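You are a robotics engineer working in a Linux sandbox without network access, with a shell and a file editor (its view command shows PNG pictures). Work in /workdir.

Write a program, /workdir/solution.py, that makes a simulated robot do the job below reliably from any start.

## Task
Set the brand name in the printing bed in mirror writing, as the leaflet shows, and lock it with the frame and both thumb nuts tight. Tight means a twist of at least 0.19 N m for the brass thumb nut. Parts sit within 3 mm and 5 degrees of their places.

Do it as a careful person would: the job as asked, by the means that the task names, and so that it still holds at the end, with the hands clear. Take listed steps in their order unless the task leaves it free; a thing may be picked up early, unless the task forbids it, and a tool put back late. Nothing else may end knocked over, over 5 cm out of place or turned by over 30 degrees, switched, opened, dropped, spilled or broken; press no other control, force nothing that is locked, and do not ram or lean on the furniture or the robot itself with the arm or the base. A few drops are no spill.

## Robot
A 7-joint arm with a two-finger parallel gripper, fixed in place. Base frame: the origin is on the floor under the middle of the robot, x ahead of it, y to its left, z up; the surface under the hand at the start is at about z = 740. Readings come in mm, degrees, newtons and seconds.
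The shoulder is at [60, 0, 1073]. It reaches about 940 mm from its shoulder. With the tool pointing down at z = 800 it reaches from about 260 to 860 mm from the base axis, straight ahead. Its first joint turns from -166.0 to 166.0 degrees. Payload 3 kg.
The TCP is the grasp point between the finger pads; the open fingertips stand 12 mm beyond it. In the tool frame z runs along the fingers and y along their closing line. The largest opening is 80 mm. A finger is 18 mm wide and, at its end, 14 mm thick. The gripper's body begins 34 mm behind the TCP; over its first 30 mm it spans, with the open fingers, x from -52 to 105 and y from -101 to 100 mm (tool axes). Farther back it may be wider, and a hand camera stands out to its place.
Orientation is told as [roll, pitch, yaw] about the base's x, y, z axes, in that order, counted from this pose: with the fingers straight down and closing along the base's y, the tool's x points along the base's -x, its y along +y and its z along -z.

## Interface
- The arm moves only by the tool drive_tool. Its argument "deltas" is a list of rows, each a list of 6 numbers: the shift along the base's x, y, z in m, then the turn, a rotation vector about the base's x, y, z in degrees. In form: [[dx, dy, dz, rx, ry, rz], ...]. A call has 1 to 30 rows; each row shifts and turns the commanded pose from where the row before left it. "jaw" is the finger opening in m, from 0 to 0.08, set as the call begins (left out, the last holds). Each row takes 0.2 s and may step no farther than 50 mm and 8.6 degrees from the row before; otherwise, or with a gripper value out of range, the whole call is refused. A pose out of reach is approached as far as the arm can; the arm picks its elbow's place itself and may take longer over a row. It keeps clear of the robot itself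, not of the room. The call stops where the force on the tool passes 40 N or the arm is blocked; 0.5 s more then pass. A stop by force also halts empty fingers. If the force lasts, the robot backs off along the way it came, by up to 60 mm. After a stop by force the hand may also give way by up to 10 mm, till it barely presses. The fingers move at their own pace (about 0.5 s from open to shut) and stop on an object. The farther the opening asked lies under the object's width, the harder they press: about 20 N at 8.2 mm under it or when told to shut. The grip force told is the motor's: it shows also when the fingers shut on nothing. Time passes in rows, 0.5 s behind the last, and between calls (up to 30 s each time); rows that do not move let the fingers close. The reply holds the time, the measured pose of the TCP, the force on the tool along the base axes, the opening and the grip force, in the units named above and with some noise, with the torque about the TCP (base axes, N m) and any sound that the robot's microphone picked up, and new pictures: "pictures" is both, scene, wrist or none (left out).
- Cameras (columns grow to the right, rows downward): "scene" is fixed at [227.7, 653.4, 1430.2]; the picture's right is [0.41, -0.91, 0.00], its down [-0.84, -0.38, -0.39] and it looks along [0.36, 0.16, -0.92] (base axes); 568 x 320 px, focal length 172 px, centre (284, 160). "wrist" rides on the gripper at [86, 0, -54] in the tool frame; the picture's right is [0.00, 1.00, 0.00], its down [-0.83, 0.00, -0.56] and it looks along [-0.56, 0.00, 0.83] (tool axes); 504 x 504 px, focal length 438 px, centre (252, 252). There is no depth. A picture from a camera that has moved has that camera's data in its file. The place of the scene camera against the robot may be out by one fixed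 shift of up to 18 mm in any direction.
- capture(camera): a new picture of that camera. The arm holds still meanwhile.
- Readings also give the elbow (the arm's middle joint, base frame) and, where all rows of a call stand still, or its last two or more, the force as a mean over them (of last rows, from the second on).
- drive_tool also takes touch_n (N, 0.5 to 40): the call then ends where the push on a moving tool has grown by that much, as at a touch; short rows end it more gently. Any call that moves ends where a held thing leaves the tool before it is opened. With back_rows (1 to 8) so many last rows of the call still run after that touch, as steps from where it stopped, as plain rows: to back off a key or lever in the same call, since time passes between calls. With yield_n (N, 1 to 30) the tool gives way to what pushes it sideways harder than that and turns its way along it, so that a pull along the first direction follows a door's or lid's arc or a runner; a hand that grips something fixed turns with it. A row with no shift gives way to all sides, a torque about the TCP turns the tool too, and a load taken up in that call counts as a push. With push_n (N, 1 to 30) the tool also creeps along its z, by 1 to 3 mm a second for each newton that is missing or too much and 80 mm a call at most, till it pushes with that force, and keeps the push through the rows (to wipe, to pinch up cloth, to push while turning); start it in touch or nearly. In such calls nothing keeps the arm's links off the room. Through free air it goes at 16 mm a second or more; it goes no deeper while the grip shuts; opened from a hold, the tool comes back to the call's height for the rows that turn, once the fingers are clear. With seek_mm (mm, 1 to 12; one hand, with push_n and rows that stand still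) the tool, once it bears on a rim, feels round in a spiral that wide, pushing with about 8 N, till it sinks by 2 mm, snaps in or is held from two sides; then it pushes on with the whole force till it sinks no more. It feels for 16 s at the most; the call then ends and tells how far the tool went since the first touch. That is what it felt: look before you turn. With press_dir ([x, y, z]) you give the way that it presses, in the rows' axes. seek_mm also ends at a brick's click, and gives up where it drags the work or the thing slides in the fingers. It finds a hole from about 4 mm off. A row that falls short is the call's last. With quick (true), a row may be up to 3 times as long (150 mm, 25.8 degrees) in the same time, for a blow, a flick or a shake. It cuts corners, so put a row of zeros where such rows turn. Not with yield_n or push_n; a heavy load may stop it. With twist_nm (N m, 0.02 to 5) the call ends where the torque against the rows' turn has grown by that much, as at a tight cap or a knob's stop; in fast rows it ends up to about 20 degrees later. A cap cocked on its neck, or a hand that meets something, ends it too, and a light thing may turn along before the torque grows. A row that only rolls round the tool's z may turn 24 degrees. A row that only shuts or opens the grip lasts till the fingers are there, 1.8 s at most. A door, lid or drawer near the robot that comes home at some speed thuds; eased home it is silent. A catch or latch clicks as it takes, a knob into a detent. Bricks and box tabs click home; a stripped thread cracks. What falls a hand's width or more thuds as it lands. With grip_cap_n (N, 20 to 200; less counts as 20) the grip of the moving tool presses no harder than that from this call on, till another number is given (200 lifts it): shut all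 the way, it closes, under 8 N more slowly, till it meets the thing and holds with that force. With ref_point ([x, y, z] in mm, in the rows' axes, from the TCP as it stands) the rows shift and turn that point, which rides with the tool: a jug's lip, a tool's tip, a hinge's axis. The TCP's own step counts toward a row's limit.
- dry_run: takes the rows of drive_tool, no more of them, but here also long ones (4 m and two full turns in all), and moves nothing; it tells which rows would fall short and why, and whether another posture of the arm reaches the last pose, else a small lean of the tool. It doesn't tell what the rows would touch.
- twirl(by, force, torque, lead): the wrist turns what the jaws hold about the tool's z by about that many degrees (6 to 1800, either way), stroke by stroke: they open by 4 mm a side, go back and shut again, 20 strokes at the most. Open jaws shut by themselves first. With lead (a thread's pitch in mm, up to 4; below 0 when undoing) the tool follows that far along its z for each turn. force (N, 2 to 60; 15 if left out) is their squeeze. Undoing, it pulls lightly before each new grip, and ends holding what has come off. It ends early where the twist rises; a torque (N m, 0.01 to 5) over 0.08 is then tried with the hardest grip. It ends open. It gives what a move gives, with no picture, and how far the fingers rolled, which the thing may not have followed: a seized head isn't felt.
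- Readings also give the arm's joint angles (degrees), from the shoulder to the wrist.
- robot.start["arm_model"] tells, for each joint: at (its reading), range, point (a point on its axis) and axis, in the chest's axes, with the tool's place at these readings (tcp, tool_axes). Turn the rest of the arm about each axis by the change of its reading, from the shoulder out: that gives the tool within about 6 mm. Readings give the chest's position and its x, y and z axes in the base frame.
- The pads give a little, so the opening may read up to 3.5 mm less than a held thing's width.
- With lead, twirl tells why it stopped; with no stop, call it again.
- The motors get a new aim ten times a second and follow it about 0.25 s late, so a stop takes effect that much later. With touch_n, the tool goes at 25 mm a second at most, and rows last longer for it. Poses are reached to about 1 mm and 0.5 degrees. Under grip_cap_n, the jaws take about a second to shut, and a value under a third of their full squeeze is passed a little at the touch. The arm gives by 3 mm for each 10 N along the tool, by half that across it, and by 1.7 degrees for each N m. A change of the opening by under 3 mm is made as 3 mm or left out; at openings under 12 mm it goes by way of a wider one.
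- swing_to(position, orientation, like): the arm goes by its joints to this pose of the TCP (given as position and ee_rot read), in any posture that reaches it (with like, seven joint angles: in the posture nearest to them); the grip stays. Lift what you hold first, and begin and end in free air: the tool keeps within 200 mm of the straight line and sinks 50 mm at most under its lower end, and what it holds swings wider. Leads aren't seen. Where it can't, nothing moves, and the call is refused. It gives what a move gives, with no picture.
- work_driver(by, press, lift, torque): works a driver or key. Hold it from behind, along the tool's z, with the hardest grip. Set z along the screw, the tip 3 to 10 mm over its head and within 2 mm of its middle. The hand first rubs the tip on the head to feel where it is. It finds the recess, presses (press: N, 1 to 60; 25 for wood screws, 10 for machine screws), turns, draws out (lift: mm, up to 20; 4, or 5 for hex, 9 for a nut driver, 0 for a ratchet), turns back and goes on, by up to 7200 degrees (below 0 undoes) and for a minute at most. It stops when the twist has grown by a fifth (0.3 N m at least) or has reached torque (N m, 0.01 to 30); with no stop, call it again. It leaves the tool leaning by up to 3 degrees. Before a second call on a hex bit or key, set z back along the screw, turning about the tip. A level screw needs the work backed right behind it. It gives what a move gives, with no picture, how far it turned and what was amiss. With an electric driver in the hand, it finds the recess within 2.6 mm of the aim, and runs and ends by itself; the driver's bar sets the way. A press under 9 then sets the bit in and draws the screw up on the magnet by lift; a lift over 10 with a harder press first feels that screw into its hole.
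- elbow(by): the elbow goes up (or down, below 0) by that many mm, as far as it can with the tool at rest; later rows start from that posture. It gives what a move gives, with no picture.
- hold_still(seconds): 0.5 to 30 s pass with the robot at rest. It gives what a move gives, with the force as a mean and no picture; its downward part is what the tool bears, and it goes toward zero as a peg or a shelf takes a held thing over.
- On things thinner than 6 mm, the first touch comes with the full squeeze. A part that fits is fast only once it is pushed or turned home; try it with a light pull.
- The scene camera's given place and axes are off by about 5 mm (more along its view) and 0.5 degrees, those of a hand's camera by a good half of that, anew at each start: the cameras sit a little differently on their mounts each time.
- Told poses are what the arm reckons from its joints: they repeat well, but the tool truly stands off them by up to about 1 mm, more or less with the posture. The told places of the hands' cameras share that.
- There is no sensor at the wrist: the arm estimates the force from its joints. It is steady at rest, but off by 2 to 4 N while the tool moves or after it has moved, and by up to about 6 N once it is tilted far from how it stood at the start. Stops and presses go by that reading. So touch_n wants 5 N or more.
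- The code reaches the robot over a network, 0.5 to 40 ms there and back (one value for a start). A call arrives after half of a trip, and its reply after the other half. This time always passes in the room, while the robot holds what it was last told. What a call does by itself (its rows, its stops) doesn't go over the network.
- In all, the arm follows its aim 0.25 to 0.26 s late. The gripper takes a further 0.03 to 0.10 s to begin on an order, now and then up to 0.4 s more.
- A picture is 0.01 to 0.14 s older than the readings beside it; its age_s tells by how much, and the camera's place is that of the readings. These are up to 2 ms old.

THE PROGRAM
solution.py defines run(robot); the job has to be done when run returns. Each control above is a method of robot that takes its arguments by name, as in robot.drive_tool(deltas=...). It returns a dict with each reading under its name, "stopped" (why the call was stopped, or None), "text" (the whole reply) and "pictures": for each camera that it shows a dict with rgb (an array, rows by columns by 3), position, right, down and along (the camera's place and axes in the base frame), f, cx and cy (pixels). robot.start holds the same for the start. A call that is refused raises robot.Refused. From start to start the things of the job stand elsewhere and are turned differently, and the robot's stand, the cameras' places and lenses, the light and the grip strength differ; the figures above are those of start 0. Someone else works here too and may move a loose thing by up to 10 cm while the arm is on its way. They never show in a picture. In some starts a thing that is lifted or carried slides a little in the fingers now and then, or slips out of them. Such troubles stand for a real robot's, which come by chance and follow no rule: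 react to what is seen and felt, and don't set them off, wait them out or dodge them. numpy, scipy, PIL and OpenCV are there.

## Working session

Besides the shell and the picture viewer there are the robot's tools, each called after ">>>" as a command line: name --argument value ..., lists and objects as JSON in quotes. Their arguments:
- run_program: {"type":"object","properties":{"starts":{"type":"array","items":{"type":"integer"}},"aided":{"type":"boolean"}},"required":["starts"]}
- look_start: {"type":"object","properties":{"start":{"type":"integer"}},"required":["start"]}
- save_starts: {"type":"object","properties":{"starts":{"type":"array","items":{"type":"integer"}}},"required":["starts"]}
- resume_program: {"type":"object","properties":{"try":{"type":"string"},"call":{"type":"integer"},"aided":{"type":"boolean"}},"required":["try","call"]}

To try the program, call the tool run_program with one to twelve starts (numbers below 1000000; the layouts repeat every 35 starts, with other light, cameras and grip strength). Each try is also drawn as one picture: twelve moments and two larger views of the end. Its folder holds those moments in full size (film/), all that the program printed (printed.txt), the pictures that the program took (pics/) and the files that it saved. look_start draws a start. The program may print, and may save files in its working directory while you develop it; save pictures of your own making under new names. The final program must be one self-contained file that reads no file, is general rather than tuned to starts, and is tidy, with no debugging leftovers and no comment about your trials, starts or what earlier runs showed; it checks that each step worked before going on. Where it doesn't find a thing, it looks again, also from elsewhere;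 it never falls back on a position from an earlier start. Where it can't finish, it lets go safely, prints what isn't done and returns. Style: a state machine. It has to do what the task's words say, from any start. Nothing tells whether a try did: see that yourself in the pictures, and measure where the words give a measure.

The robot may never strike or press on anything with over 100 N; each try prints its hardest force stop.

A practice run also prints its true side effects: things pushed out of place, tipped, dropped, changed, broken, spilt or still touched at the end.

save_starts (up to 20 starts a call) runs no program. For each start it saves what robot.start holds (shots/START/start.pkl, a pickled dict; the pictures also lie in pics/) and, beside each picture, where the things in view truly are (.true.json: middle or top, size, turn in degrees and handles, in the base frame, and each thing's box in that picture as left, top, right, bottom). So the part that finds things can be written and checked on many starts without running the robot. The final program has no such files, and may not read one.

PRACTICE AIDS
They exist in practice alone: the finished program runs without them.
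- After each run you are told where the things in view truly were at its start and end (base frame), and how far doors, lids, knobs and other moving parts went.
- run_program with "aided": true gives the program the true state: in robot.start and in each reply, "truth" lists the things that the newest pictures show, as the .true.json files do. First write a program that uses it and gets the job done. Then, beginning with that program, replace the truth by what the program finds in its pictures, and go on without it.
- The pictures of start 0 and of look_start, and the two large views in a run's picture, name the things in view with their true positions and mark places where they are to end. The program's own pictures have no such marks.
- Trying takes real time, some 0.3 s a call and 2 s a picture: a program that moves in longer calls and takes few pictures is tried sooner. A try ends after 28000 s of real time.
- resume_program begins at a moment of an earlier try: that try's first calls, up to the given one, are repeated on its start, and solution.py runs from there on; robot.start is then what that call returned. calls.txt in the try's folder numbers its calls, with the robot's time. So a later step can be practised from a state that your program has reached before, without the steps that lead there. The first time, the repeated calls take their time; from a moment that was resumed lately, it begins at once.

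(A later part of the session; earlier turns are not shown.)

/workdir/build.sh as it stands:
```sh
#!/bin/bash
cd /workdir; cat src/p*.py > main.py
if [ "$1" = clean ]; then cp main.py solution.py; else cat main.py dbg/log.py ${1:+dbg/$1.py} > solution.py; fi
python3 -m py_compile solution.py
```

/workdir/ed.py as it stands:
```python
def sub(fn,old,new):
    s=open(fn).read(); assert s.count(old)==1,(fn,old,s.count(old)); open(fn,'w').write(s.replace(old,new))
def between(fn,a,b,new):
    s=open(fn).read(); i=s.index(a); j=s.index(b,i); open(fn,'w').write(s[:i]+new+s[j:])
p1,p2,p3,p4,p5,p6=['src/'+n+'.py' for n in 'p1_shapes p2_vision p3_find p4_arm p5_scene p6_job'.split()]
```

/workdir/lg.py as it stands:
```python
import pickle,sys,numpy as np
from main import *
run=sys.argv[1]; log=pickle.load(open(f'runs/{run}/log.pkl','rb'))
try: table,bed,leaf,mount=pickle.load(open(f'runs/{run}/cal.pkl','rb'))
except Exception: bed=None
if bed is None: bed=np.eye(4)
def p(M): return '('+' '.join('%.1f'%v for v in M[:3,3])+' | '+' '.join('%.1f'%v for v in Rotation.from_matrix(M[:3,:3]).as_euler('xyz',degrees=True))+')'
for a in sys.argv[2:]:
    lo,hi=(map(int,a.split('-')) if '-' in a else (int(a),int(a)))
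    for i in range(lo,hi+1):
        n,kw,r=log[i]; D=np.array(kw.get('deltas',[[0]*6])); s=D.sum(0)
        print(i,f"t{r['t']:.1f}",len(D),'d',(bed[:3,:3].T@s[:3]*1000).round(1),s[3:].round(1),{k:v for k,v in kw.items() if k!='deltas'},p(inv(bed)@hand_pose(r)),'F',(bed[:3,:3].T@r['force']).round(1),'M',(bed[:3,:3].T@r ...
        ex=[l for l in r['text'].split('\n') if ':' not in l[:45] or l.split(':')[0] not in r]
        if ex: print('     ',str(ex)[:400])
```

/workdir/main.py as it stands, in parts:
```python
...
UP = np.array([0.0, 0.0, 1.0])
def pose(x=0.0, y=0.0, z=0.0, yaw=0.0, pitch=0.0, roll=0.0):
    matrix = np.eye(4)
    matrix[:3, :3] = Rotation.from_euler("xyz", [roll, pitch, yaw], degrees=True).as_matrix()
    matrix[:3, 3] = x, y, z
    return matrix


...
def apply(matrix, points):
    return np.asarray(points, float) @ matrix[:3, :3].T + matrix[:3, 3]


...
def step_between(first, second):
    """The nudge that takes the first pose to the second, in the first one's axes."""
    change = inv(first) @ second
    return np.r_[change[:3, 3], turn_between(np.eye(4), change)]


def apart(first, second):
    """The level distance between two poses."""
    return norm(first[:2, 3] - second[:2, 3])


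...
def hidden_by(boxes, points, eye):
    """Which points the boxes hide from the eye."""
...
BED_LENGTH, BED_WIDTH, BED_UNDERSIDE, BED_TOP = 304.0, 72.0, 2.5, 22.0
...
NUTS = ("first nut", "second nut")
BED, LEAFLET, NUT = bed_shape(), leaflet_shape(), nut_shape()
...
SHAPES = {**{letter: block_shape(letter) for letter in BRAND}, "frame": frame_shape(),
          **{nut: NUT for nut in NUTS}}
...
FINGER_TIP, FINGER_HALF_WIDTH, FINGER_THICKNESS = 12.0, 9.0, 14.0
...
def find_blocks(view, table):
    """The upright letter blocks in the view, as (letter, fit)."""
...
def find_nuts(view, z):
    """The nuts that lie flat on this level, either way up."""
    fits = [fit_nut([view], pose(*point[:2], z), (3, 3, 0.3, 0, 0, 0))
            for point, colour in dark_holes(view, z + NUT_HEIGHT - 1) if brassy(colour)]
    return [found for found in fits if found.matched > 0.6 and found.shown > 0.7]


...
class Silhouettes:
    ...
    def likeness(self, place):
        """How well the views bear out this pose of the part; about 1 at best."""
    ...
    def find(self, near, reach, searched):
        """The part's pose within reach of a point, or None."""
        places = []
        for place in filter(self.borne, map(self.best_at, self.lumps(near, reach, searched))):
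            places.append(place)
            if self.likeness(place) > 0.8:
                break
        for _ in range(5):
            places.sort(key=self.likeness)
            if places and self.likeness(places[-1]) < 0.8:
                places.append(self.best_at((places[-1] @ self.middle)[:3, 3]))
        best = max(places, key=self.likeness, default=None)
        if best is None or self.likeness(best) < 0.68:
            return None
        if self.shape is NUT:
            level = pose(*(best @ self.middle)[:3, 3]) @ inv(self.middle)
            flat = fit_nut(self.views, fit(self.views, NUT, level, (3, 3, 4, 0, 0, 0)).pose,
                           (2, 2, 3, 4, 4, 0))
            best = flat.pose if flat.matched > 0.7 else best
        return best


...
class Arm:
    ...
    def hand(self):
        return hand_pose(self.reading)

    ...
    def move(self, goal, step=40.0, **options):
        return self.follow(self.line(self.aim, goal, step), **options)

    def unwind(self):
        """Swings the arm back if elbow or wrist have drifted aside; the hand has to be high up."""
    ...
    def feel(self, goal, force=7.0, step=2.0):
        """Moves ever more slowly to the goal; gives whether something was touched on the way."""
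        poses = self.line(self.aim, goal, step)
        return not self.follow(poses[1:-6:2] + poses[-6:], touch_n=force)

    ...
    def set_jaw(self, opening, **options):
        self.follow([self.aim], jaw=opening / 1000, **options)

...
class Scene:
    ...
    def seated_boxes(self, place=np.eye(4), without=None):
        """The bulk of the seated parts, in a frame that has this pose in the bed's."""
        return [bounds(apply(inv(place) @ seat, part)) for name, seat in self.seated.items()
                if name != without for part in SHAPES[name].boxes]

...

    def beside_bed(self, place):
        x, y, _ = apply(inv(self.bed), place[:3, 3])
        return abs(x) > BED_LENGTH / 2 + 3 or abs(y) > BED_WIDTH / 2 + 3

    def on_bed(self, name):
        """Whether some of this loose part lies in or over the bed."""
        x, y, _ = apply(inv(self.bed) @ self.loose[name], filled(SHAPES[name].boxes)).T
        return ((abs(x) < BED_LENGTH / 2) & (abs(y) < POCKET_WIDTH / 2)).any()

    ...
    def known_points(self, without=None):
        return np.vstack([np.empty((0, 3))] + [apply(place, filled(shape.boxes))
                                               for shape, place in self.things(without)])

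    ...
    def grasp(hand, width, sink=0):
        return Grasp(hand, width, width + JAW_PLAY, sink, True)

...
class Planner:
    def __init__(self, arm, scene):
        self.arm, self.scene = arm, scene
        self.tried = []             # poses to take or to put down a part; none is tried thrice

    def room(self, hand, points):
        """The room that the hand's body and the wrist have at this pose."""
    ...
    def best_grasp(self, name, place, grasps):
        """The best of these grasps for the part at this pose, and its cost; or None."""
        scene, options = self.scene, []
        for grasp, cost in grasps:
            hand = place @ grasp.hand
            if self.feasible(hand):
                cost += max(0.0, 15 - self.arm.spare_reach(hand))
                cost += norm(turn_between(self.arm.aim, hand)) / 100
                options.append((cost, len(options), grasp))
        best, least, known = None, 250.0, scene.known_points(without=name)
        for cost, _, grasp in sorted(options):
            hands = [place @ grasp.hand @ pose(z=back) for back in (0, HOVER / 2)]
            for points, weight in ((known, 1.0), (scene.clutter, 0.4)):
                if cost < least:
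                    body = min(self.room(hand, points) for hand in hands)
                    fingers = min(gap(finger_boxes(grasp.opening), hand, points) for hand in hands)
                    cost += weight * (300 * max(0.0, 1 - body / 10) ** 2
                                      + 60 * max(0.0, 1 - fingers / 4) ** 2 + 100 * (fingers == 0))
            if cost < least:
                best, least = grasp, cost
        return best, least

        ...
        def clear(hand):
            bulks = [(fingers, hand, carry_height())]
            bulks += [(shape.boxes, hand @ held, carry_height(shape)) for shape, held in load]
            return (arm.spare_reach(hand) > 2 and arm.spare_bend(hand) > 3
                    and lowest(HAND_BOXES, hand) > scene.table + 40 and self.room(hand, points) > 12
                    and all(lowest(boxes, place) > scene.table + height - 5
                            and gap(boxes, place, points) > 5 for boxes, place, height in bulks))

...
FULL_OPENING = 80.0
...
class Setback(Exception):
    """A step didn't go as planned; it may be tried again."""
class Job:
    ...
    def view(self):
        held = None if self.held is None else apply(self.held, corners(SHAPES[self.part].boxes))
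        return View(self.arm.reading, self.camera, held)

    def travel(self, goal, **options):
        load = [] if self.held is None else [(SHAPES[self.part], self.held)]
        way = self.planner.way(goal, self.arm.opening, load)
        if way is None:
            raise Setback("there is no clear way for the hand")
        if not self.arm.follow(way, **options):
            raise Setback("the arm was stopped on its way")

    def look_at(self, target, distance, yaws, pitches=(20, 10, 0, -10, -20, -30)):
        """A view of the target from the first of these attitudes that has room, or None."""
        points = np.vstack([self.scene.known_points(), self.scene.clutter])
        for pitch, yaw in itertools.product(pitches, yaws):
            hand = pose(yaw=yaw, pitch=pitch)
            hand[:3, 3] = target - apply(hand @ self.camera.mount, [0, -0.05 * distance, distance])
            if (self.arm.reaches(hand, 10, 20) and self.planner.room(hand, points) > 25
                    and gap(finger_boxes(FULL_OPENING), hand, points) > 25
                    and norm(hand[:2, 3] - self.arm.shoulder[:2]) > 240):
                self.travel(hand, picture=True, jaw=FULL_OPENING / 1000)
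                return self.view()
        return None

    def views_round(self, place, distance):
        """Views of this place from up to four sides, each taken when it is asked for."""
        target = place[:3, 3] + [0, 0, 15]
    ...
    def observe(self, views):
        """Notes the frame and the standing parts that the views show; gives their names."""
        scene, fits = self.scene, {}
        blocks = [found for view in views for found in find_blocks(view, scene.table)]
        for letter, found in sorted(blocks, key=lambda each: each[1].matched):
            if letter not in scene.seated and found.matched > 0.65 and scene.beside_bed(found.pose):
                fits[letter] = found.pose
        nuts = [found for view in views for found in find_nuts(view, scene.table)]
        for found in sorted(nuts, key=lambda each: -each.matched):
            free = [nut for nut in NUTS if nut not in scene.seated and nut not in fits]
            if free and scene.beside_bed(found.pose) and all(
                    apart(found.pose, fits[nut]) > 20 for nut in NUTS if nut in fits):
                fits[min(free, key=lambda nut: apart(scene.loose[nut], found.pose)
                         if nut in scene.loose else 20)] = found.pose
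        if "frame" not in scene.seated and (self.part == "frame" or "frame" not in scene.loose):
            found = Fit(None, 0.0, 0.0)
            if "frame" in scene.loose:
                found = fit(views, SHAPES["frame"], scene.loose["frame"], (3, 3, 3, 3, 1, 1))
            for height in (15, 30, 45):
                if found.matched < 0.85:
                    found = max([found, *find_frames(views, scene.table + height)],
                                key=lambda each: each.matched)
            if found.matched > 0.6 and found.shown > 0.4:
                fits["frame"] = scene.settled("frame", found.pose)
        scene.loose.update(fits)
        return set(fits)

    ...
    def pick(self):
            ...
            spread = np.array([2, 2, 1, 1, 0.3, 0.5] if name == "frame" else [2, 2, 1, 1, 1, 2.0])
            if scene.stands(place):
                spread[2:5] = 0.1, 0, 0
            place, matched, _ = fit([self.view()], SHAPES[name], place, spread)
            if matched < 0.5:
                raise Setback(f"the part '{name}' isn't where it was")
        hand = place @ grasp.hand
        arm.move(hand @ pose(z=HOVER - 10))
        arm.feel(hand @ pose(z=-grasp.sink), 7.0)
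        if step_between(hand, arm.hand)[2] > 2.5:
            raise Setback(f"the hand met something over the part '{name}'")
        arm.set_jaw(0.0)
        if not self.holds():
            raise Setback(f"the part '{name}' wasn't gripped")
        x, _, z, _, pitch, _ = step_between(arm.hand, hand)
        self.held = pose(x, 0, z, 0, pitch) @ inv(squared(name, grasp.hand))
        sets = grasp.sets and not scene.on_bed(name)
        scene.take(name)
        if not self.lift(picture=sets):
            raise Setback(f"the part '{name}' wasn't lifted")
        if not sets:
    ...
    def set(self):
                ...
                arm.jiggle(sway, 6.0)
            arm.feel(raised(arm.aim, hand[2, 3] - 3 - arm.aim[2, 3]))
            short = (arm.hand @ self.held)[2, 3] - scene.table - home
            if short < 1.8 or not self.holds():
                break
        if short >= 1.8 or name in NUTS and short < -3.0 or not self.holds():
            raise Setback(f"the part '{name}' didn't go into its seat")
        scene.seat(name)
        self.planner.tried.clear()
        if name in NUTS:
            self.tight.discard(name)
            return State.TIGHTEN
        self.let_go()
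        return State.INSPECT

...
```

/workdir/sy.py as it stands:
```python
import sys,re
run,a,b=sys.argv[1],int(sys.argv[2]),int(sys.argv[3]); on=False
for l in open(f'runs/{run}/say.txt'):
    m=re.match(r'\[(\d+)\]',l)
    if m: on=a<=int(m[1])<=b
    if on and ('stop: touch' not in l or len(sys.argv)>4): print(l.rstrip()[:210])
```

View /workdir/v/a.png

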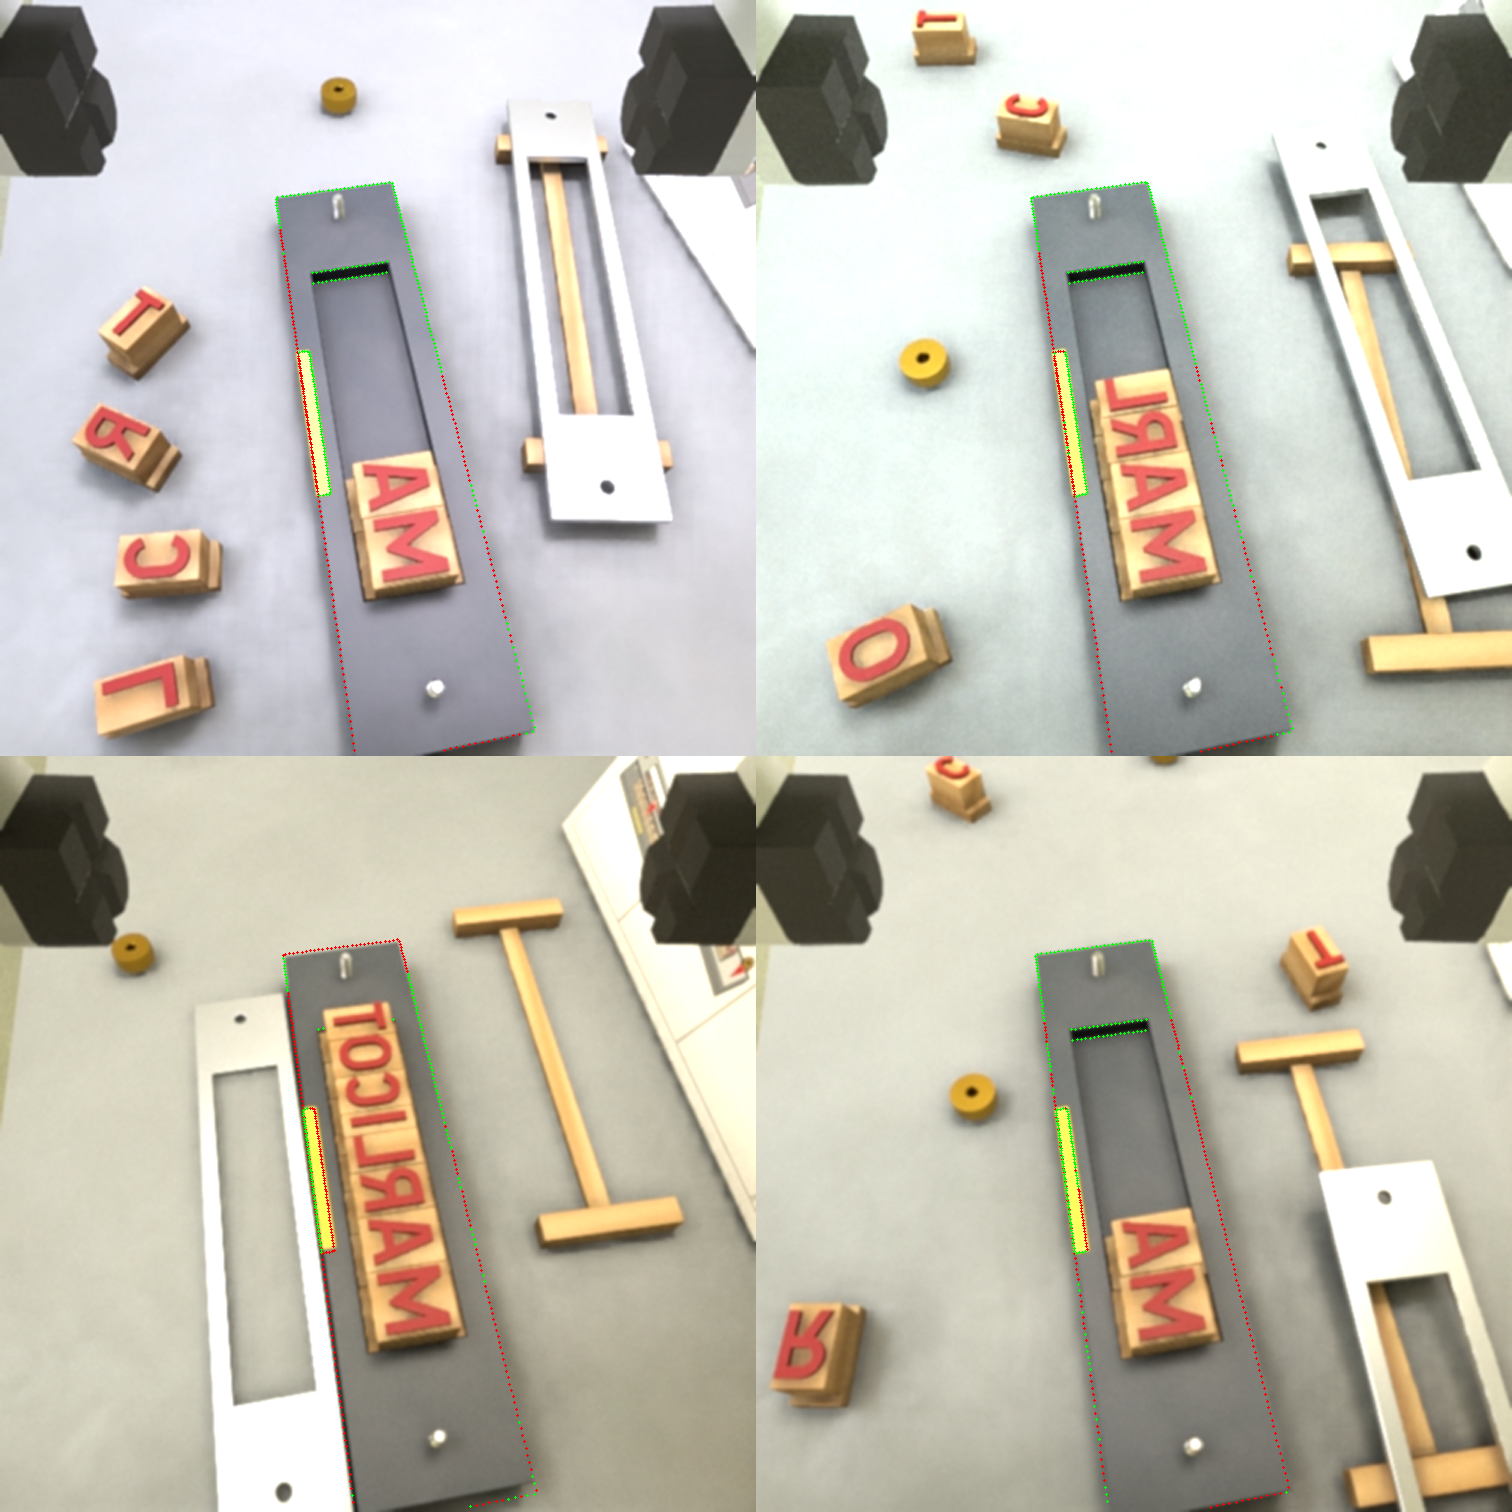

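```bash
cd /workdir
grep -h '!!' runs/02[6-9]*/say.txt | sed "s/^\[[0-9]*\] *//; s/'[A-Z]'/'X'/" | sort | uniq -c | sort -rn; grep -A4 -E 'SET (first|second)' runs/02[6-9]*/say.txt | grep 'bed change' | sed 's/.*bed change//' | awk '{print $1,$2,$(NF-1)}' | tr '\n' ';'; echo; grep -A9 -E 'SET (first|second)' runs/02[6-9]*/say.txt | grep -c jiggle;  grep -c -E 'SET (first|second)' runs/02[6-9]*/say.txt | awk -F: '{s+=$2} END {print s}'
```

```text
    153 !! Setback dropped on purpose
     57 !! Setback the arm was stopped on its way
     23 !! Setback the part 'second nut' wasn't gripped
     16 !! Setback the part 'X' wasn't put down
     15 !! Setback the hand met something over the part 'X'
      8 !! Setback the part 'X' wasn't gripped
      7 !! Setback the part 'X' isn't where it was
      6 !! Setback the part 'first nut' isn't where it was
      5 !! Setback there is no clear way for the hand
      5 !! Setback the hand met something over the part 'first nut'
      4 !! Setback the part 'X' wasn't lifted
      3 !! Setback the part 'second nut' isn't where it was
      3 !! Setback the part 'frame' wasn't lifted
      3 !! Setback the part 'frame' wasn't gripped
      3 !! Setback the part 'X' didn't go into its seat
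      1 !! Setback the part 'frame' didn't go into its seat
      1 !! Setback the part 'first nut' wasn't gripped
      1 !! Setback the part 'X' isn't seen in the hand
      1 !! Setback the hand met something over the part 'second nut'
      1 !! Setback the bed isn't where it was
(-0.8 0.6 m0.80;(-0.8 0.2 m0.91;(-0.2 0.4 m0.58;(-0.2 0.5 m0.55;(-0.5 0.2 m0.78;(-1.1 0.1 m0.88;(-0.4 0.6 m0.79;(0.4 0.3 m0.55;(0.0 -0.1 m0.48;(0.4 0.5 m1.00;(-0.5 -0.2 m0.47;(-0.4 0.2 m0.99;(-0.8 0.2 m0.84;(-0.5 -0.2 m1.00;(-1.1 -0.1 m0.75;(-0.2 -0.5 m0.99;(-0.2 0.1 m0.47;(-0.6 0.7 m1.00;(-0.4 0.5 m0.71;(0.1 0.2 m1.00;(0.2 0.3 m0.58;(0.5 0.1 m1.00;(-0.7 -0.5 m0.71;(-0.3 0.0 m0.91;(-0.1 -0.2 m0.70;(-0.1 0.0 m0.91;(-0.4 0.2 m0.93;(-0.0 0.3 m0.99;(-0.2 -0.3 m0.52;(0.0 0.3 m0.90;(0.1 0.1 m0.73;(0.7 -0.1 m1.00;(-0.2 -1.4 m0.41;(-0.5 1.2 m0.84;(-0.2 -0.2 m1.00;(-0.2 0.6 m0.60;(-0.2 0.1 m0.79;(-0.0 -0.2 m0.99;(-0.3 -0.5 m0.49;(-0.0 0.1 m1.00;(-0.3 0.3 m0.72;(-0.3 0.6 m1.00;(-0.7 -0.1 m0.57;(-0.5 -0.2 m0.47;(-0.3 -0.6 m1.00;(-0.5 0.4 m0.67;(-0.3 -0.2 m1.00;(-1.0 -0.2 m0.57;(-0.9 0.2 m0.66;(-0.1 -0.3 m0.78;(-0.2 0.3 m1.00;(-0.3 -1.6 m0.50;(0.3 0.3 m1.00;(-0.4 0.9 m0.70;(-0.3 0.0 m0.84;(-0.6 0.5 m0.75;(0.1 0.0 m0.94;(0.1 -2.0 m0.44;(-0.3 0.2 m0.42;(-0.5 0.4 m0.98;(0.1 -0.1 m1.00;(-0.9 0.6 m0.72;(-0.1 0.3 m0.62;(0.3 0.4 m1.00;(-0.7 -0.1 m0.56;(0.6 0.2 m1.00;(-0.3 0.3 m0.74;(-0.4 -0.3 m0.96;
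4
135
```

```bash
cd /workdir; python3 sy.py 029_start13 370 386 t; python3 lg.py 029_start13 376-383;  python3 sy.py 029_start29 322 336 t; python3 lg.py 029_start29 327-334; grep -h 'passed its limit' runs/02[6-9]*/say.txt | wc -l;  grep -B1 'passed its limit' runs/02[689]*/say.txt | cut -c1-150
```

```text
[371]     stop: touch [526.8, 229.2, 754.1] [1.7, 2.8, 1.6] 53.5
[374]     to (149.6 -117.2 0.0 | -0.0 -0.0 -160.0) TRUE ([150.1, -117.6, 2.0], 20, 0) ([-15.5, 134.0, 7.0], -1, 0)
[374] INSPECT frame t=1005
[376]     seated 2 M ok (0.7 0.1 0.9 | 0.0 0.0 0.0) m0.93
[376]     seated 2 A ok (0.8 0.2 0.7 | 0.0 0.0 -0.1) m0.93
[376]     seated 2 R ok (1.0 0.3 0.8 | 0.0 0.0 0.1) m0.90
[376]     seated 2 L ok (1.2 0.3 0.8 | 0.0 0.0 -0.1) m0.84
[376]     seated 2 I ok (1.2 0.0 0.4 | 0.0 0.0 -0.1) m0.78
[376]     seated 2 C ok (1.1 0.3 0.3 | 0.0 0.0 0.1) m0.87
[376]     seated 2 O ok (1.1 0.4 0.5 | 0.0 0.0 0.2) m0.86
[376]     seated 2 T ok (0.3 -0.2 -0.2 | 0.0 0.0 0.1) m0.78
[376] LOCATE frame t=1012
[377]     at (150.2 -116.4 0.4 | -0.0 -0.0 -159.9) grasp (16.0 -0.0 13.0 | 0.0 0.0 180.0) (56.0, 68.0, 4, True) cost 3 TRUE ([150.5, -117.2, 2.0], 20, 0)
[377] PICK frame t=1016
[380]     stop: stopped in row 19: the force on the tool passed its limit at 40 N (the readings are from after the stop); the  [403.9, 283.4, 752.7] [0.0, -0.8, -0.1] 67.5
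[382]     held (15.2 -0.5 -12.4 | -0.0 -0.2 -179.7) change (0.1 -0.6 -0.1 | 0.0 0.1 0.3) m0.85 s0.55
[382]     width 55.2 force 41.8 [2.1, 1.7, -1.7]
[382] SET frame t=1028
[383]     held (15.7 -0.6 -12.6 | 0.2 -0.4 -179.8) change (0.5 -0.0 -0.2 | -0.3 0.2 -0.1) m0.92 s0.55
376 t1012.0 16 d [61.9 54.7 -0.2] [-0.   0.  79.9] {'jaw': 0.08, 'pictures': 'wrist'} (63.6 -8.7 249.3 | 0.2 5.2 170.2) F [-1.1 -0.1  0.2] M [ 0.01  0.14 -0.03] w 79.5  
377 t1016.2 17 d [  81.2 -169.3   44.1] [ -4.4   0.6 -87. ] {'jaw': 0.08, 'pictures': 'wrist'} (143.9 -178.1 292.8 | 0.1 10.2 83.5) F [-0.1  1.6 -0.2] M [-0.08  0.26  0.1 ] w 79.5  
378 t1020.1 14 d [  -8.6   57.  -209.6] [  1.   -9.6 -63. ] {'jaw': 0.068, 'pictures': 'wrist'} (134.9 -121.5 83.3 | -0.4 -0.1 20.2) F [0.1 1.3 2.4] M [-0.09  0.12  0.07] w 67.5  
379 t1020.8 1 d [  0.4  -0.6 -10. ] [ 0.2 -0.   0.2] {} (135.4 -122.0 73.4 | 0.1 -0.1 20.2) F [-0.6  2.1  0.5] M [-0.05  0.01  0.05] w 67.5  
380 t1025.1 19 d [  0.2   0.  -64.1] [-0.   0.1  0.1] {'touch_n': 7.0} (136.6 -122.0 12.6 | 0.1 -0.1 20.2) F [ 0.6 -0.6 -0.1] M [0.07 0.31 0.13] w 67.5 STOP 
381 t1026.5 1 d [0. 0. 0.] [0. 0. 0.] {'jaw': 0.0} (136.6 -122.0 12.5 | 0.2 -0.1 20.2) F [ 0.1 -0.1  0.3] M [0.05 0.22 0.09] w 55.2  
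382 t1028.5 7 d [ 0.  0. 76.] [0. 0. 0.] {'pictures': 'wrist'} (135.8 -122.2 88.5 | 0.1 -0.1 20.2) F [ 0.3  2.7 -1.7] M [-0.23  0.22  0.02] w 55.2  
383 t1034.5 27 d [-120.8  121.7   -2.3] [-0.000e+00 -1.000e-01  1.598e+02] {'pictures': 'wrist'} (15.9 -0.5 86.8 | -0.3 -0.2 -179.9) F [ 0.6  0.4 -1.7] M [ 0.06  0.13 -0.07] w 55.2  
[323]     to (-157.0 -108.7 0.0 | 0.0 0.0 -40.0) TRUE ([-156.3, -108.6, 1.7], 139, 0) ([3.5, 127.6, 6.7], 2, 0)
[323] INSPECT frame t=851
[325]     swing_to [277.7, 419.7, 991.0] [ 41.  -5.  21. 136.   4.  54.  14.] [ 60.  -4.   3. 136.   2.  54.  16.]
[326]     seated 2 M ok (0.6 0.2 0.7 | 0.0 0.0 0.1) m0.92
[326]     seated 2 A ok (0.8 0.5 0.6 | 0.0 0.0 -0.1) m0.91
[326]     seated 2 R ok (0.9 0.2 0.6 | 0.0 0.0 0.1) m0.87
[326]     seated 2 L ok (0.8 0.4 0.5 | 0.0 0.0 -0.1) m0.84
[326]     seated 2 I ok (0.6 0.6 0.1 | 0.0 0.0 -0.2) m0.78
[326]     seated 2 C ok (0.6 0.7 0.3 | 0.0 0.0 0.1) m0.88
[326]     seated 2 O ok (0.7 0.7 0.4 | 0.0 0.0 0.2) m0.86
[326]     seated 2 T ok (-0.1 0.6 -0.3 | 0.0 0.0 0.2) m0.75
[326] LOCATE frame t=859
[327]     at (-156.4 -109.1 0.1 | 0.0 0.0 -40.5) grasp (16.0 -0.0 13.0 | 0.0 0.0 180.0) (56.0, 68.0, 4, True) cost 2 TRUE ([-156.2, -109.2, 1.7], 139, 0) ([3.6, 127.0, 6.7], 2, 0)
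[327] PICK frame t=862
[330]     stop: touch [136.8, 482.6, 752.4] [0.4, 1.7, 0.3] 68.1
[331]     stop: stopped in row 1: the force on the tool passed its limit at 40 N (the readings are from after the stop); the c [136.6, 482.8, 752.6] [0.5, 0.4, 3.3] 66.3
[331]   !! Setback the part 'frame' wasn't gripped
[331] RECOVER frame t=872
[334] SEARCH frame t=878
327 t862.4 12 d [-182.4 -150.    44. ] [ -4.9  -1.2 -43.6] {'jaw': 0.08, 'pictures': 'wrist'} (-118.3 -160.9 295.3 | -0.2 10.1 126.9) F [-1.3  0.8 -0.8] M [-0.25 -0.12  0.03] w 80.1  
328 t865.6 11 d [ -25.    40.7 -211.9] [10.  -0.3 13. ] {'jaw': 0.068, 'pictures': 'wrist'} (-143.0 -120.5 83.3 | 0.1 0.3 139.6) F [-0.1  1.1 -0.6] M [-0.08  0.01  0.19] w 68.1  
329 t866.3 1 d [ -0.   -0.2 -10.2] [ 0.2 -0.   0.2] {} (-144.0 -121.1 72.9 | 0.0 0.0 140.1) F [0.2 2.3 0.9] M [-0.35  0.15  0.11] w 68.1  
330 t871.0 19 d [  0.4   0.3 -64. ] [ 0.  -0.  -0.1] {'touch_n': 7.0} (-143.2 -120.9 12.0 | 0.0 -0.1 140.1) F [-0.9  1.5  0.3] M [-0.24 -0.1   0.12] w 68.1 STOP 
331 t871.7 1 d [0. 0. 0.] [0. 0. 0.] {'jaw': 0.0} (-143.5 -120.9 12.2 | 0.2 0.1 140.2) F [0.1 0.6 3.3] M [ 0.05 -0.22  0.03] w 66.3 STOP 
332 t872.6 2 d [0. 0. 0.] [0. 0. 0.] {} (-143.4 -120.7 12.2 | 0.2 0.0 140.2) F [-1.1  1.8  0.4] M [-0.08 -0.13  0.1 ] w 66.0  
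333 t873.5 1 d [0. 0. 0.] [0. 0. 0.] {'jaw': 0.078} (-143.4 -120.7 12.2 | 0.2 0.0 140.2) F [-0.9  2.   0.2] M [-0.17 -0.1   0.11] w 78.0  
334 t878.5 22 d [ 0.1  0.2 77.8] [0. 0. 0.] {'touch_n': 15.0} (-143.4 -120.5 90.4 | 0.2 0.0 140.2) F [-1.1  1.   0. ] M [-0.16 -0.19  0.05] w 78.0  
15
runs/026_start14/say.txt-[4] CALIBRATE  t=11
runs/026_start14/say.txt:[10]     stop: stopped in row 4: the force on the tool passed its limit at 40 N (the readings are from after the stop); the c
--
runs/026_start17/say.txt-[377]     stroke True [23.7, 23.7, 24.1, 24.1, 24.4] [0.03, 0.05, -0.04, 0.31, 0.03] [1.4, -5.5, 0.2] [379.6, 408.4, 782.9] 2
runs/026_start17/say.txt:[399]     stop: stopped in row 1: the force on the tool passed its limit at 40 N (the readings are from after the stop); the 
--
runs/026_start27/say.txt-[5] CALIBRATE  t=10
runs/026_start27/say.txt:[11]     stop: stopped in row 3: the force on the tool passed its limit at 40 N (the readings are from after the stop); the c
--
runs/028_start23/say.txt-[3] CALIBRATE  t=7
runs/028_start23/say.txt:[4]     stop: stopped in row 8: the force on the tool passed its limit at 44 N (the readings are from after the stop); the c 
--
runs/028_start23/say.txt-[291] SHIFT frame t=740
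runs/028_start23/say.txt:[293]     stop: stopped in row 22: the force on the tool passed its limit at 40 N (the readings are from after the stop); the
--
runs/028_start28/say.txt-[3] CALIBRATE  t=7
runs/028_start28/say.txt:[9]     stop: stopped in row 9: the force on the tool passed its limit at 40 N (the readings are from after the stop); the c 
--
runs/028_start7/say.txt-[238] SHIFT frame t=584
runs/028_start7/say.txt:[240]     stop: stopped in row 22: the force on the tool passed its limit at 40 N (the readings are from after the stop); the 
--
runs/028_start7/say.txt-[254]     stop: stopped in row 6: the held thing left the tool; the commanded pose is now the measured one [509.2, 84.2, 807.6
runs/028_start7/say.txt:[263]     stop: stopped in row 2: the force on the tool passed its limit at 48 N (the readings are from after the stop); the c
--
runs/029_start13/say.txt-[377] PICK frame t=1016
runs/029_start13/say.txt:[380]     stop: stopped in row 19: the force on the tool passed its limit at 40 N (the readings are from after the stop); the
--
runs/029_start23/say.txt-[3] CALIBRATE  t=7
runs/029_start23/say.txt:[4]     stop: stopped in row 7: the force on the tool passed its limit at 40 N (the readings are from after the stop); the c 
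--
runs/029_start29/say.txt-[330]     stop: touch [136.8, 482.6, 752.4] [0.4, 1.7, 0.3] 68.1 
runs/029_start29/say.txt:[331]     stop: stopped in row 1: the force on the tool passed its limit at 40 N (the readings are from after the stop); the 
--
runs/029_start5/say.txt-[369]     stroke True [24.2, 24.2, 23.7, 24.2, 24.2] [0.16, 0.14, 0.19, 0.41, 0.22] [-3.1, -4.9, -1.0] [486.6, 444.1, 783.0] 2
runs/029_start5/say.txt:[375]     stop: stopped in row 9: the force on the tool passed its limit at 40 N (the readings are from after the stop); the c
```

```bash
cd /workdir; cat > /tmp/e1.py <<'E'
from ed import *
sub(p3,'''        if best is None or self.likeness(best) < 0.68:
''','''        if best is None or self.likeness(best) < (0.58 if self.shape is NUT else 0.68):
''')
between(p5,'    def beside_bed(self, place):','    def on_bed(','''    def beside_bed(self, name, place, view):
        """Whether the view can show the part standing here, neither in the bed nor behind it."""
        top, eye = apply(inv(self.bed), [apply(place, SHAPES[name].boxes[-1][1] * UP), view.eye[:3, 3]])
        return ((abs(top[0]) > BED_LENGTH / 2 + 3 or abs(top[1]) > BED_WIDTH / 2 + 3)
                and not hidden_by([*BED.boxes, *self.seated_boxes()], top[None], eye)[0])

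''')
between(p6,'        blocks = [found for view in views','        if "frame" not in scene.seated and','''        blocks = [(letter, found) for view in views for letter, found in find_blocks(view, scene.table)
                  if scene.beside_bed(letter, found.pose, view)]
        for letter, found in sorted(blocks, key=lambda each: each[1].matched):
            if letter not in scene.seated and found.matched > 0.65:
                fits[letter] = found.pose
        nuts = [found for view in views for found in find_nuts(view, scene.table)
                if scene.beside_bed(NUTS[0], found.pose, view)]
        for found in sorted(nuts, key=lambda each: -each.matched):
            free = [nut for nut in NUTS if nut not in scene.seated and nut not in fits]
            if free and all(apart(found.pose, fits[nut]) > 20 for nut in NUTS if nut in fits):
                fits[min(free, key=lambda nut: apart(scene.loose[nut], found.pose)
                         if nut in scene.loose else 20)] = found.pose
''')
E
python3 /tmp/e1.py; ./build.sh; OMP_NUM_THREADS=1 python3 t_sil3.py 029_start13:630 029_start12:623 029_start23:596; python3 sy.py 029_start13 622 660
```

```text
029_start13:630 second                                      | like 0.80 tilt  89 err   1.1 dtilt   -1              | [-135 -104   13] t90 [130   0  34] t0 21s
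029_start12:623 second                                      | like 0.79 tilt  94 err   1.0 dtilt    4              | [-112 -168   13] t90 [130   0  34] t0 20s
029_start23:596 second                                      | like 0.66 tilt  94 err   1.1 dtilt    4              | [-135  -19   39] t90 [130   0  33] t0 29s
[623]     width 24.0 force 28.0 [1.5, 1.4, -0.8]
[623] SHIFT second nut t=1468
[628]     to (-137.9 -91.6 12.1 | -90.0 75.0 -95.0) TRUE ([-135.0, -104.0, 12.9], -98, 90) ([130.3, -0.6, 33.9], -43, 0)
[628] INSPECT second nut t=1483
[630] SEARCH second nut t=1492
[634]     at (160.2 15.2 0.3 | 0.0 0.0 45.5) TRUE ([-134.9, -104.4, 12.9], -98, 90) ([130.2, -0.5, 33.9], -43, 0)
[634] INSPECT second nut t=1510
[636] LOCATE second nut t=1517
[640]     at (160.1 15.1 0.3 | 0.0 0.0 45.4) TRUE ([-135.1, -103.9, 12.9], -98, 90) ([130.1, -0.4, 33.9], -43, 0)
[640] SEARCH second nut t=1537
[644]     silhouette 4 None
[644] SURVEY second nut t=1556
[656]     silhouette 11 like 0.74 tilt 92
[656]     loose ['second nut']
[656] SEARCH second nut t=1622
[660]     at (160.3 17.2 0.3 | 0.0 0.0 45.4) TRUE ([-135.1, -103.9, 12.9], -98, 90) ([130.1, -0.4, 33.9], -43, 0)
[660] INSPECT second nut t=1670
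```

```bash
cd /workdir; cat > /tmp/e2.py <<'E'
from ed import *
# felt obstacles
sub(p5,'''        self.tried = []             # poses to take or to put down a part; none is tried thrice
''','''        self.tried = []             # poses to take or to put down a part; none is tried thrice
        self.met = []               # points where a finger may have met something unseen
''')
sub(p5,'''        best, least, known = None, 250.0, scene.known_points(without=name)
''','''        best, least, known = None, 250.0, scene.known_points(without=name)
        unknown = np.vstack([scene.clutter, *self.met])
''')
sub(p5,'((known, 1.0), (scene.clutter, 0.4))','((known, 1.0), (unknown, 0.4))')
sub(p6,'''        arm.feel(hand @ pose(z=-grasp.sink), 7.0)
        if step_between(hand, arm.hand)[2] > 2.5:
            raise Setback(f"the hand met something over the part '{name}'")
        arm.set_jaw(0.0)
''','''        touched = arm.feel(hand @ pose(z=-grasp.sink))
        if step_between(hand, arm.hand)[2] > 2.5:
            aside = (grasp.opening + FINGER_THICKNESS) / 2
            self.planner.met += [apply(arm.hand, [0, y, 1 - FINGER_TIP]) for y in (-aside, aside)]
            raise Setback(f"the hand met something over the part '{name}'")
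        if touched:
            arm.move(arm.aim @ pose(z=0.6))
        arm.set_jaw(0.0)
''')
sub(p6,'''        self.planner.tried.clear()
''','''        self.planner.tried.clear()
        self.planner.met.clear()
''')
# unwind after every look
sub(p6,'''                self.travel(hand, picture=True, jaw=FULL_OPENING / 1000)
                return self.view()
''','''                self.travel(hand, picture=True, jaw=FULL_OPENING / 1000)
                view = self.view()
                if hand[2, 3] > self.scene.table + 240:
                    self.arm.unwind()
                return view
''')
E
grep -h swing_to runs/02[6-9]*/say.txt | wc -l; grep -h swing_to runs/02[6-9]*/say.txt | awk 'NR%3==0' | cut -c1-170 | head -50; J=1 python3 lg.py 029_start23 596-630 | grep -o '^[0-9]* \|(.*) F\|\[[^]]*\]$' | paste - - - | cut -c1-140
```

```text
318
[522]     swing_to [307.1, 525.7, 997.9] [ 46.  13.  20. 112.  -3.  60.  23.] [ 63.  12.   2. 112.   1.  60.  19.] 
[245]     swing_to [352.2, 423.4, 993.7] [ 34.   2.  21. 127.   1.  56.  10.] [ 54.   2.   1. 127.   2.  56.   9.] 
[58]     swing_to [347.1, 418.0, 1003.2] [ 31.   0.  24. 128.   1.  57.  10.] [ 31.   0.  24. 128.   1.  57.  10.] 
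[117]     swing_to [348.1, 418.6, 1003.2] [ 19.   0.  36. 128.   1.  57.  10.] [ 19.   0.  36. 128.   1.  57.  10.] 
[177]     swing_to [347.5, 419.4, 1003.1] [ 18.   1.  37. 128.   1.  57.  10.] [ 18.   1.  37. 128.   1.  57.  10.] 
[499]     swing_to [347.8, 419.3, 1003.1] [ -8.   1.  63. 128.   0.  57.  10.] [  8.   1.  48. 128.   1.  57.  10.] 
[152]     swing_to [311.5, 382.3, 996.2] [ 41.  -8.  16. 138.   3.  54.   9.] [ 54.  -7.   2. 138.   1.  54.  10.] 
[566]     swing_to [310.6, 381.6, 995.8] [ 41.  -8.  15. 138.   4.  54.   9.] [ 55.  -7.   2. 138.   2.  54.  10.] 
[186]     swing_to [351.1, 419.2, 988.6] [ 40.   2.  15. 128.   0.  55.  10.] [ 40.   2.  15. 128.   0.  55.  10.] 
[540]     swing_to [349.2, 419.7, 988.6] [ 21.   2.  34. 128.  -0.  55.  11.] [ 40.   2.  16. 128.   1.  55.  10.] 
[5]     swing_to [327.2, 381.0, 1109.6] [ 37. -10.  17. 122.   2.  78.  -2.] [ 55. -10.  -0. 122.  -0.  78.   0.] 
[4]     swing_to [342.3, 368.3, 1108.8] [ 70. -10. -17. 122.  -3.  78.   2.] [ 52. -10.   1. 122.   0.  78.  -0.] 
[207]     swing_to [312.6, 381.5, 991.5] [ 23.  -8.  33. 138.   7.  54.   6.] [ 54.  -7.   2. 138.   2.  54.  10.] 
[5]     swing_to [384.2, 334.1, 1110.0] [ 25. -10.  20. 122.   3.  78.  -2.] [ 44. -10.   2. 122.   0.  78.   0.] 
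[128]     swing_to [238.7, 452.4, 1000.0] [ 42.  -3.  26. 132.   4.  56.  20.] [ 57.  -3.  11. 132.   3.  55.  21.] 
[46]     swing_to [318.4, 456.3, 990.3] [ 81.   4. -21. 125.   3.  56.  13.] [ 67.   4.  -7. 125.   2.  56.  14.] 
[151]     swing_to [317.9, 455.1, 989.7] [ 86.   4. -26. 125.   4.  56.  12.] [ 61.   4.  -1. 126.   2.  56.  14.] 
[4]     swing_to [473.5, 212.7, 1108.8] [ 10. -10.  16. 122.   3.  78.  -3.] [ 24. -10.   3. 122.   1.  77.  -1.] 
[356]     swing_to [349.7, 496.7, 990.6] [ 44.  12.  16. 114.  -2.  58.  16.] [ 59.  12.   0. 114.   2.  58.  14.] 
[280]     swing_to [309.6, 453.8, 998.3] [ 39.   2.  22. 126.   0.  56.  15.] [ 58.   2.   3. 126.   1.  56.  14.] 
[573]     swing_to [309.7, 453.4, 998.2] [ 26.   3.  35. 126.   0.  56.  16.] [ 43.   2.  18. 126.   1.  56.  15.] 
[13]     swing_to [68.6, 466.1, 1108.2] [ 44. -13.  42. 122.   8.  78.  -7.] [ 86. -10.   3. 122.   0.  77.  -0.] 
[155]     swing_to [205.7, 419.0, 996.3] [ 86. -10. -16. 141.  -1.  54.  26.] [ 70. -10.   0. 141.   3.  54.  24.] 
[246]     swing_to [204.9, 420.4, 997.1] [ 28. -13.  42. 140.  13.  55.  16.] [ 69. -10.   2. 140.   3.  54.  24.] 
[64]     swing_to [439.6, 197.0, 999.3] [ 138.   32. -114.  141.   34.   63.    0.] [ 26. -13.   1. 143.   3.  54.  25.] 
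[235]     swing_to [441.4, 197.2, 998.1] [  6. -13.  20. 143.   8.  54.  20.] [ 25. -12.   2. 143.   3.  54.  24.] 
[114]     swing_to [544.2, 150.7, 1001.1] [ 33.   0. -16. 128.   2.  57.  16.] [ 33.   0. -16. 128.   2.  57.  16.] 
[168]     swing_to [544.2, 149.6, 1000.7] [ 58.   0. -41. 128.   2.  56.  15.] [ 58.   0. -41. 128.   2.  56.  15.] 
[232]     swing_to [544.7, 149.3, 1001.0] [ 64.   1. -47. 128.   3.  57.  15.] [ 64.   1. -47. 128.   3.  56.  15.] 
[312]     swing_to [543.4, 150.2, 1001.9] [ 51.   0. -34. 128.   2.  56.  16.] [ 51.   0. -34. 128.   2.  56.  16.] 
[532]     swing_to [543.9, 151.5, 1001.1] [ 41.   0. -24. 128.   2.  56.  16.] [ 41.   0. -24. 128.   2.  56.  16.] 
[574]     swing_to [544.7, 149.6, 1000.9] [ 53.   0. -36. 128.   2.  57.  15.] [ 53.   0. -36. 128.   2.  57.  15.] 
[614]     swing_to [543.6, 151.0, 1001.6] [ 77.   1. -60. 128.   2.  57.  15.] [ 77.   1. -60. 128.   2.  57.  15.] 
[656]     swing_to [543.9, 150.5, 1001.4] [ 89.   0. -72. 128.   3.  56.  15.] [ 78.   0. -62. 128.   2.  56.  16.] 
[698]     swing_to [543.9, 150.6, 1001.2] [ 47.   0. -30. 128.   2.  56.  16.] [ 47.   0. -30. 128.   2.  56.  16.] 
[68]     swing_to [238.6, 385.7, 999.1] [ 43. -14.  22. 144.   8.  55.  14.] [ 63. -13.   2. 144.   2.  54.  19.] 
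[45]     swing_to [311.5, 457.2, 994.6] [ 46.   3.  15. 125.   1.  56.  15.] [ 60.   3.   1. 126.   2.  56.  15.] 
[159]     swing_to [310.7, 457.5, 996.0] [ 41.   3.  20. 125.   0.  56.  16.] [ 55.   3.   6. 125.   1.  56.  15.] 
[262]     swing_to [311.1, 457.4, 995.7] [ 44.   3.  17. 126.   1.  56.  16.] [ 59.   3.   2. 126.   2.  56.  15.] 
[508]     swing_to [310.9, 457.2, 994.6] [ 27.   4.  34. 126.  -1.  56.  17.] [ 50.   3.  11. 126.   1.  56.  15.] 
[95]     swing_to [278.6, 419.5, 991.2] [ 82.  -5. -20. 135.   0.  54.  17.] [ 60.  -4.   2. 135.   2.  54.  15.] 
[270]     swing_to [277.8, 420.8, 990.1] [ 44.  -4.  18. 135.   4.  54.  14.] [ 58.  -4.   4. 135.   3.  53.  15.] 
[547]     swing_to [276.9, 421.0, 990.5] [ 28.  -5.  35. 135.   5.  54.  14.] [ 53.  -4.   9. 135.   2.  54.  16.] 
[53]     swing_to [346.4, 488.7, 994.3] [ 44.  11.  15. 116.  -2.  59.  16.] [ 60.  10.  -0. 116.   2.  59.  14.] 
[104]     swing_to [308.2, 452.9, 997.5] [ 43.   2.  18. 127.   1.  56.  15.] [ 43.   2.  18. 127.   1.  56.  15.] 
[157]     swing_to [308.3, 453.4, 996.7] [ 41.   2.  20. 126.   1.  56.  15.] [ 41.   2.  20. 126.   1.  56.  15.] 
[263]     swing_to [308.7, 453.8, 997.6] [ 43.   3.  18. 126.   1.  57.  16.] [ 43.   3.  18. 126.   1.  57.  16.] 
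[490]     swing_to [309.1, 453.5, 996.4] [ 44.   3.  17. 126.   1.  56.  16.] [ 44.   3.  17. 126.   1.  56.  16.] 
[71]     swing_to [382.2, 523.0, 996.8] [ 44.  19.  16. 104.  -4.  63.  17.] [ 57.  18.   2. 104.   0.  63.  13.] 
[105]     swing_to [205.1, 420.2, 996.9] [ 94. -10. -24. 140.  -2.  54.  27.] [ 70. -10.   1. 140.   3.  54.  23.] 
596 	(45.4 -49.7 257.3 | -0.2 5.1 130.0) F	[28, -13, -7, 144, -4, 54, -15]
597 	(-97.3 -39.3 292.3 | 0.1 10.0 126.8) F	[34, 1, 2, 122, 0, 68, 0]
598 	(-142.3 49.2 292.2 | 0.0 10.1 -78.3) F	[27, 7, 9, 118, -7, 46, -151]
599 	(-84.8 25.6 292.8 | 0.1 9.9 -153.2) F	[29, 4, 5, 120, -12, 59, -76]
600 	(-156.0 -45.0 292.4 | -0.1 10.0 56.7) F	[34, 2, 5, 121, 11, 60, 67]
601 	(308.7 128.1 329.0 | 0.2 20.2 -124.8) F	[9, -2, -19, 126, -15, 38, -144]
602 	(142.5 128.8 328.9 | 0.0 20.2 -108.6) F	[17, -3, -10, 128, -15, 38, -143]
603 	(-22.0 128.5 328.5 | 0.1 19.8 -93.0) F	[24, 4, -2, 120, -13, 39, -145]
604 	(-185.9 127.6 329.2 | -0.2 20.0 -80.5) F	[30, 17, 5, 102, -15, 44, -145]
605 	(-348.6 125.5 328.6 | 0.2 19.8 -70.7) F	[40, 37, 7, 70, -16, 56, -146]
606 	(-434.1 -100.9 321.3 | 0.0 10.1 152.2) F	[63, 46, -4, 50, 3, 95, -2]
607 	(-322.8 -77.7 329.2 | -0.1 19.8 145.4) F	[62, 32, -10, 71, 4, 97, -3]
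608 	(-164.7 -80.3 329.7 | -0.1 20.0 135.7) F	[57, 7, -13, 107, 1, 86, -2]
609 	(-8.0 -83.2 328.9 | -0.1 19.9 120.4) F	[49, -10, -18, 127, -3, 82, 2]
610 	(146.3 -87.2 329.9 | 0.2 19.9 99.3) F	[39, -23, -28, 137, -8, 83, 8]
611 	(298.8 -87.1 328.8 | -0.2 20.4 75.6) F	[28, -24, -40, 135, -12, 84, 12]
612 	(308.3 128.5 329.4 | 0.0 20.1 -124.9) F	[46, -3, -55, 126, -18, 38, -142]
613 	(142.6 129.3 328.8 | 0.1 20.0 -108.6) F	[59, -4, -51, 127, -19, 39, -141]
614 	(-22.1 129.2 328.9 | 0.3 19.8 -93.0) F	[63, 5, -42, 120, -8, 39, -148]
615 	(-185.8 128.5 328.5 | -0.1 19.8 -80.5) F	[65, 20, -33, 102, 3, 43, -156]
616 	(-348.6 126.1 328.7 | -0.1 20.2 -70.8) F	[62, 39, -25, 71, 9, 54, -158]
617 	(-433.8 -100.5 322.0 | 0.3 10.0 151.9) F	[80, 51, -40, 48, 28, 98, -10]
618 	(-322.8 -77.4 329.3 | -0.1 20.0 145.3) F	[84, 40, -46, 70, 23, 101, -13]
619 	(-164.3 -80.2 328.9 | -0.0 20.0 135.9) F	[99, 13, -58, 107, 9, 87, -8]
620 	(-8.0 -83.5 329.3 | -0.3 19.9 120.6) F	[93, -20, -58, 127, -14, 84, 13]
621 	(146.2 -87.2 329.1 | -0.0 20.0 99.3) F	[72, -37, -55, 136, -23, 89, 24]
622 	(298.8 -87.0 329.5 | 0.2 20.0 75.8) F	[56, -42, -61, 134, -28, 91, 28]
623 	(307.2 128.4 329.3 | 0.2 20.1 -124.9) F	[90, -59, -78, 120, -76, 77, -110]
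624 	(143.2 128.8 329.2 | 0.0 19.9 -108.7) F	[104, -57, -78, 122, -74, 75, -110]
625 	(-22.2 129.0 329.8 | 0.1 19.9 -93.2) F	[127, -56, -83, 114, -74, 74, -112]
626 	(-186.3 128.1 329.0 | -0.0 20.2 -80.3) F	[154, -56, -92, 97, -75, 74, -117]
627 	(-242.4 127.7 329.2 | -0.1 19.9 -77.0) F	[164, -61, -93, 88, -78, 78, -120]
 	['out of reach, approached as far as the arm can: row 4 (row 4: joint 1 at its end (1 is at the shoulder); short by 8.0 mm and 1.0 degrees
(-242.9 127.7 328.8 | -0.1 20.0 -77.1) F	[164, -61, -94, 88, -78, 77, -119]	629 
(-242.9 127.7 328.8 | -0.1 20.0 -77.1) F	[164, -61, -94, 88, -78, 77, -119]	630 
(-242.9 127.7 328.8 | -0.1 20.0 -77.1) F	[164, -61, -94, 88, -78, 77, -119]	
```

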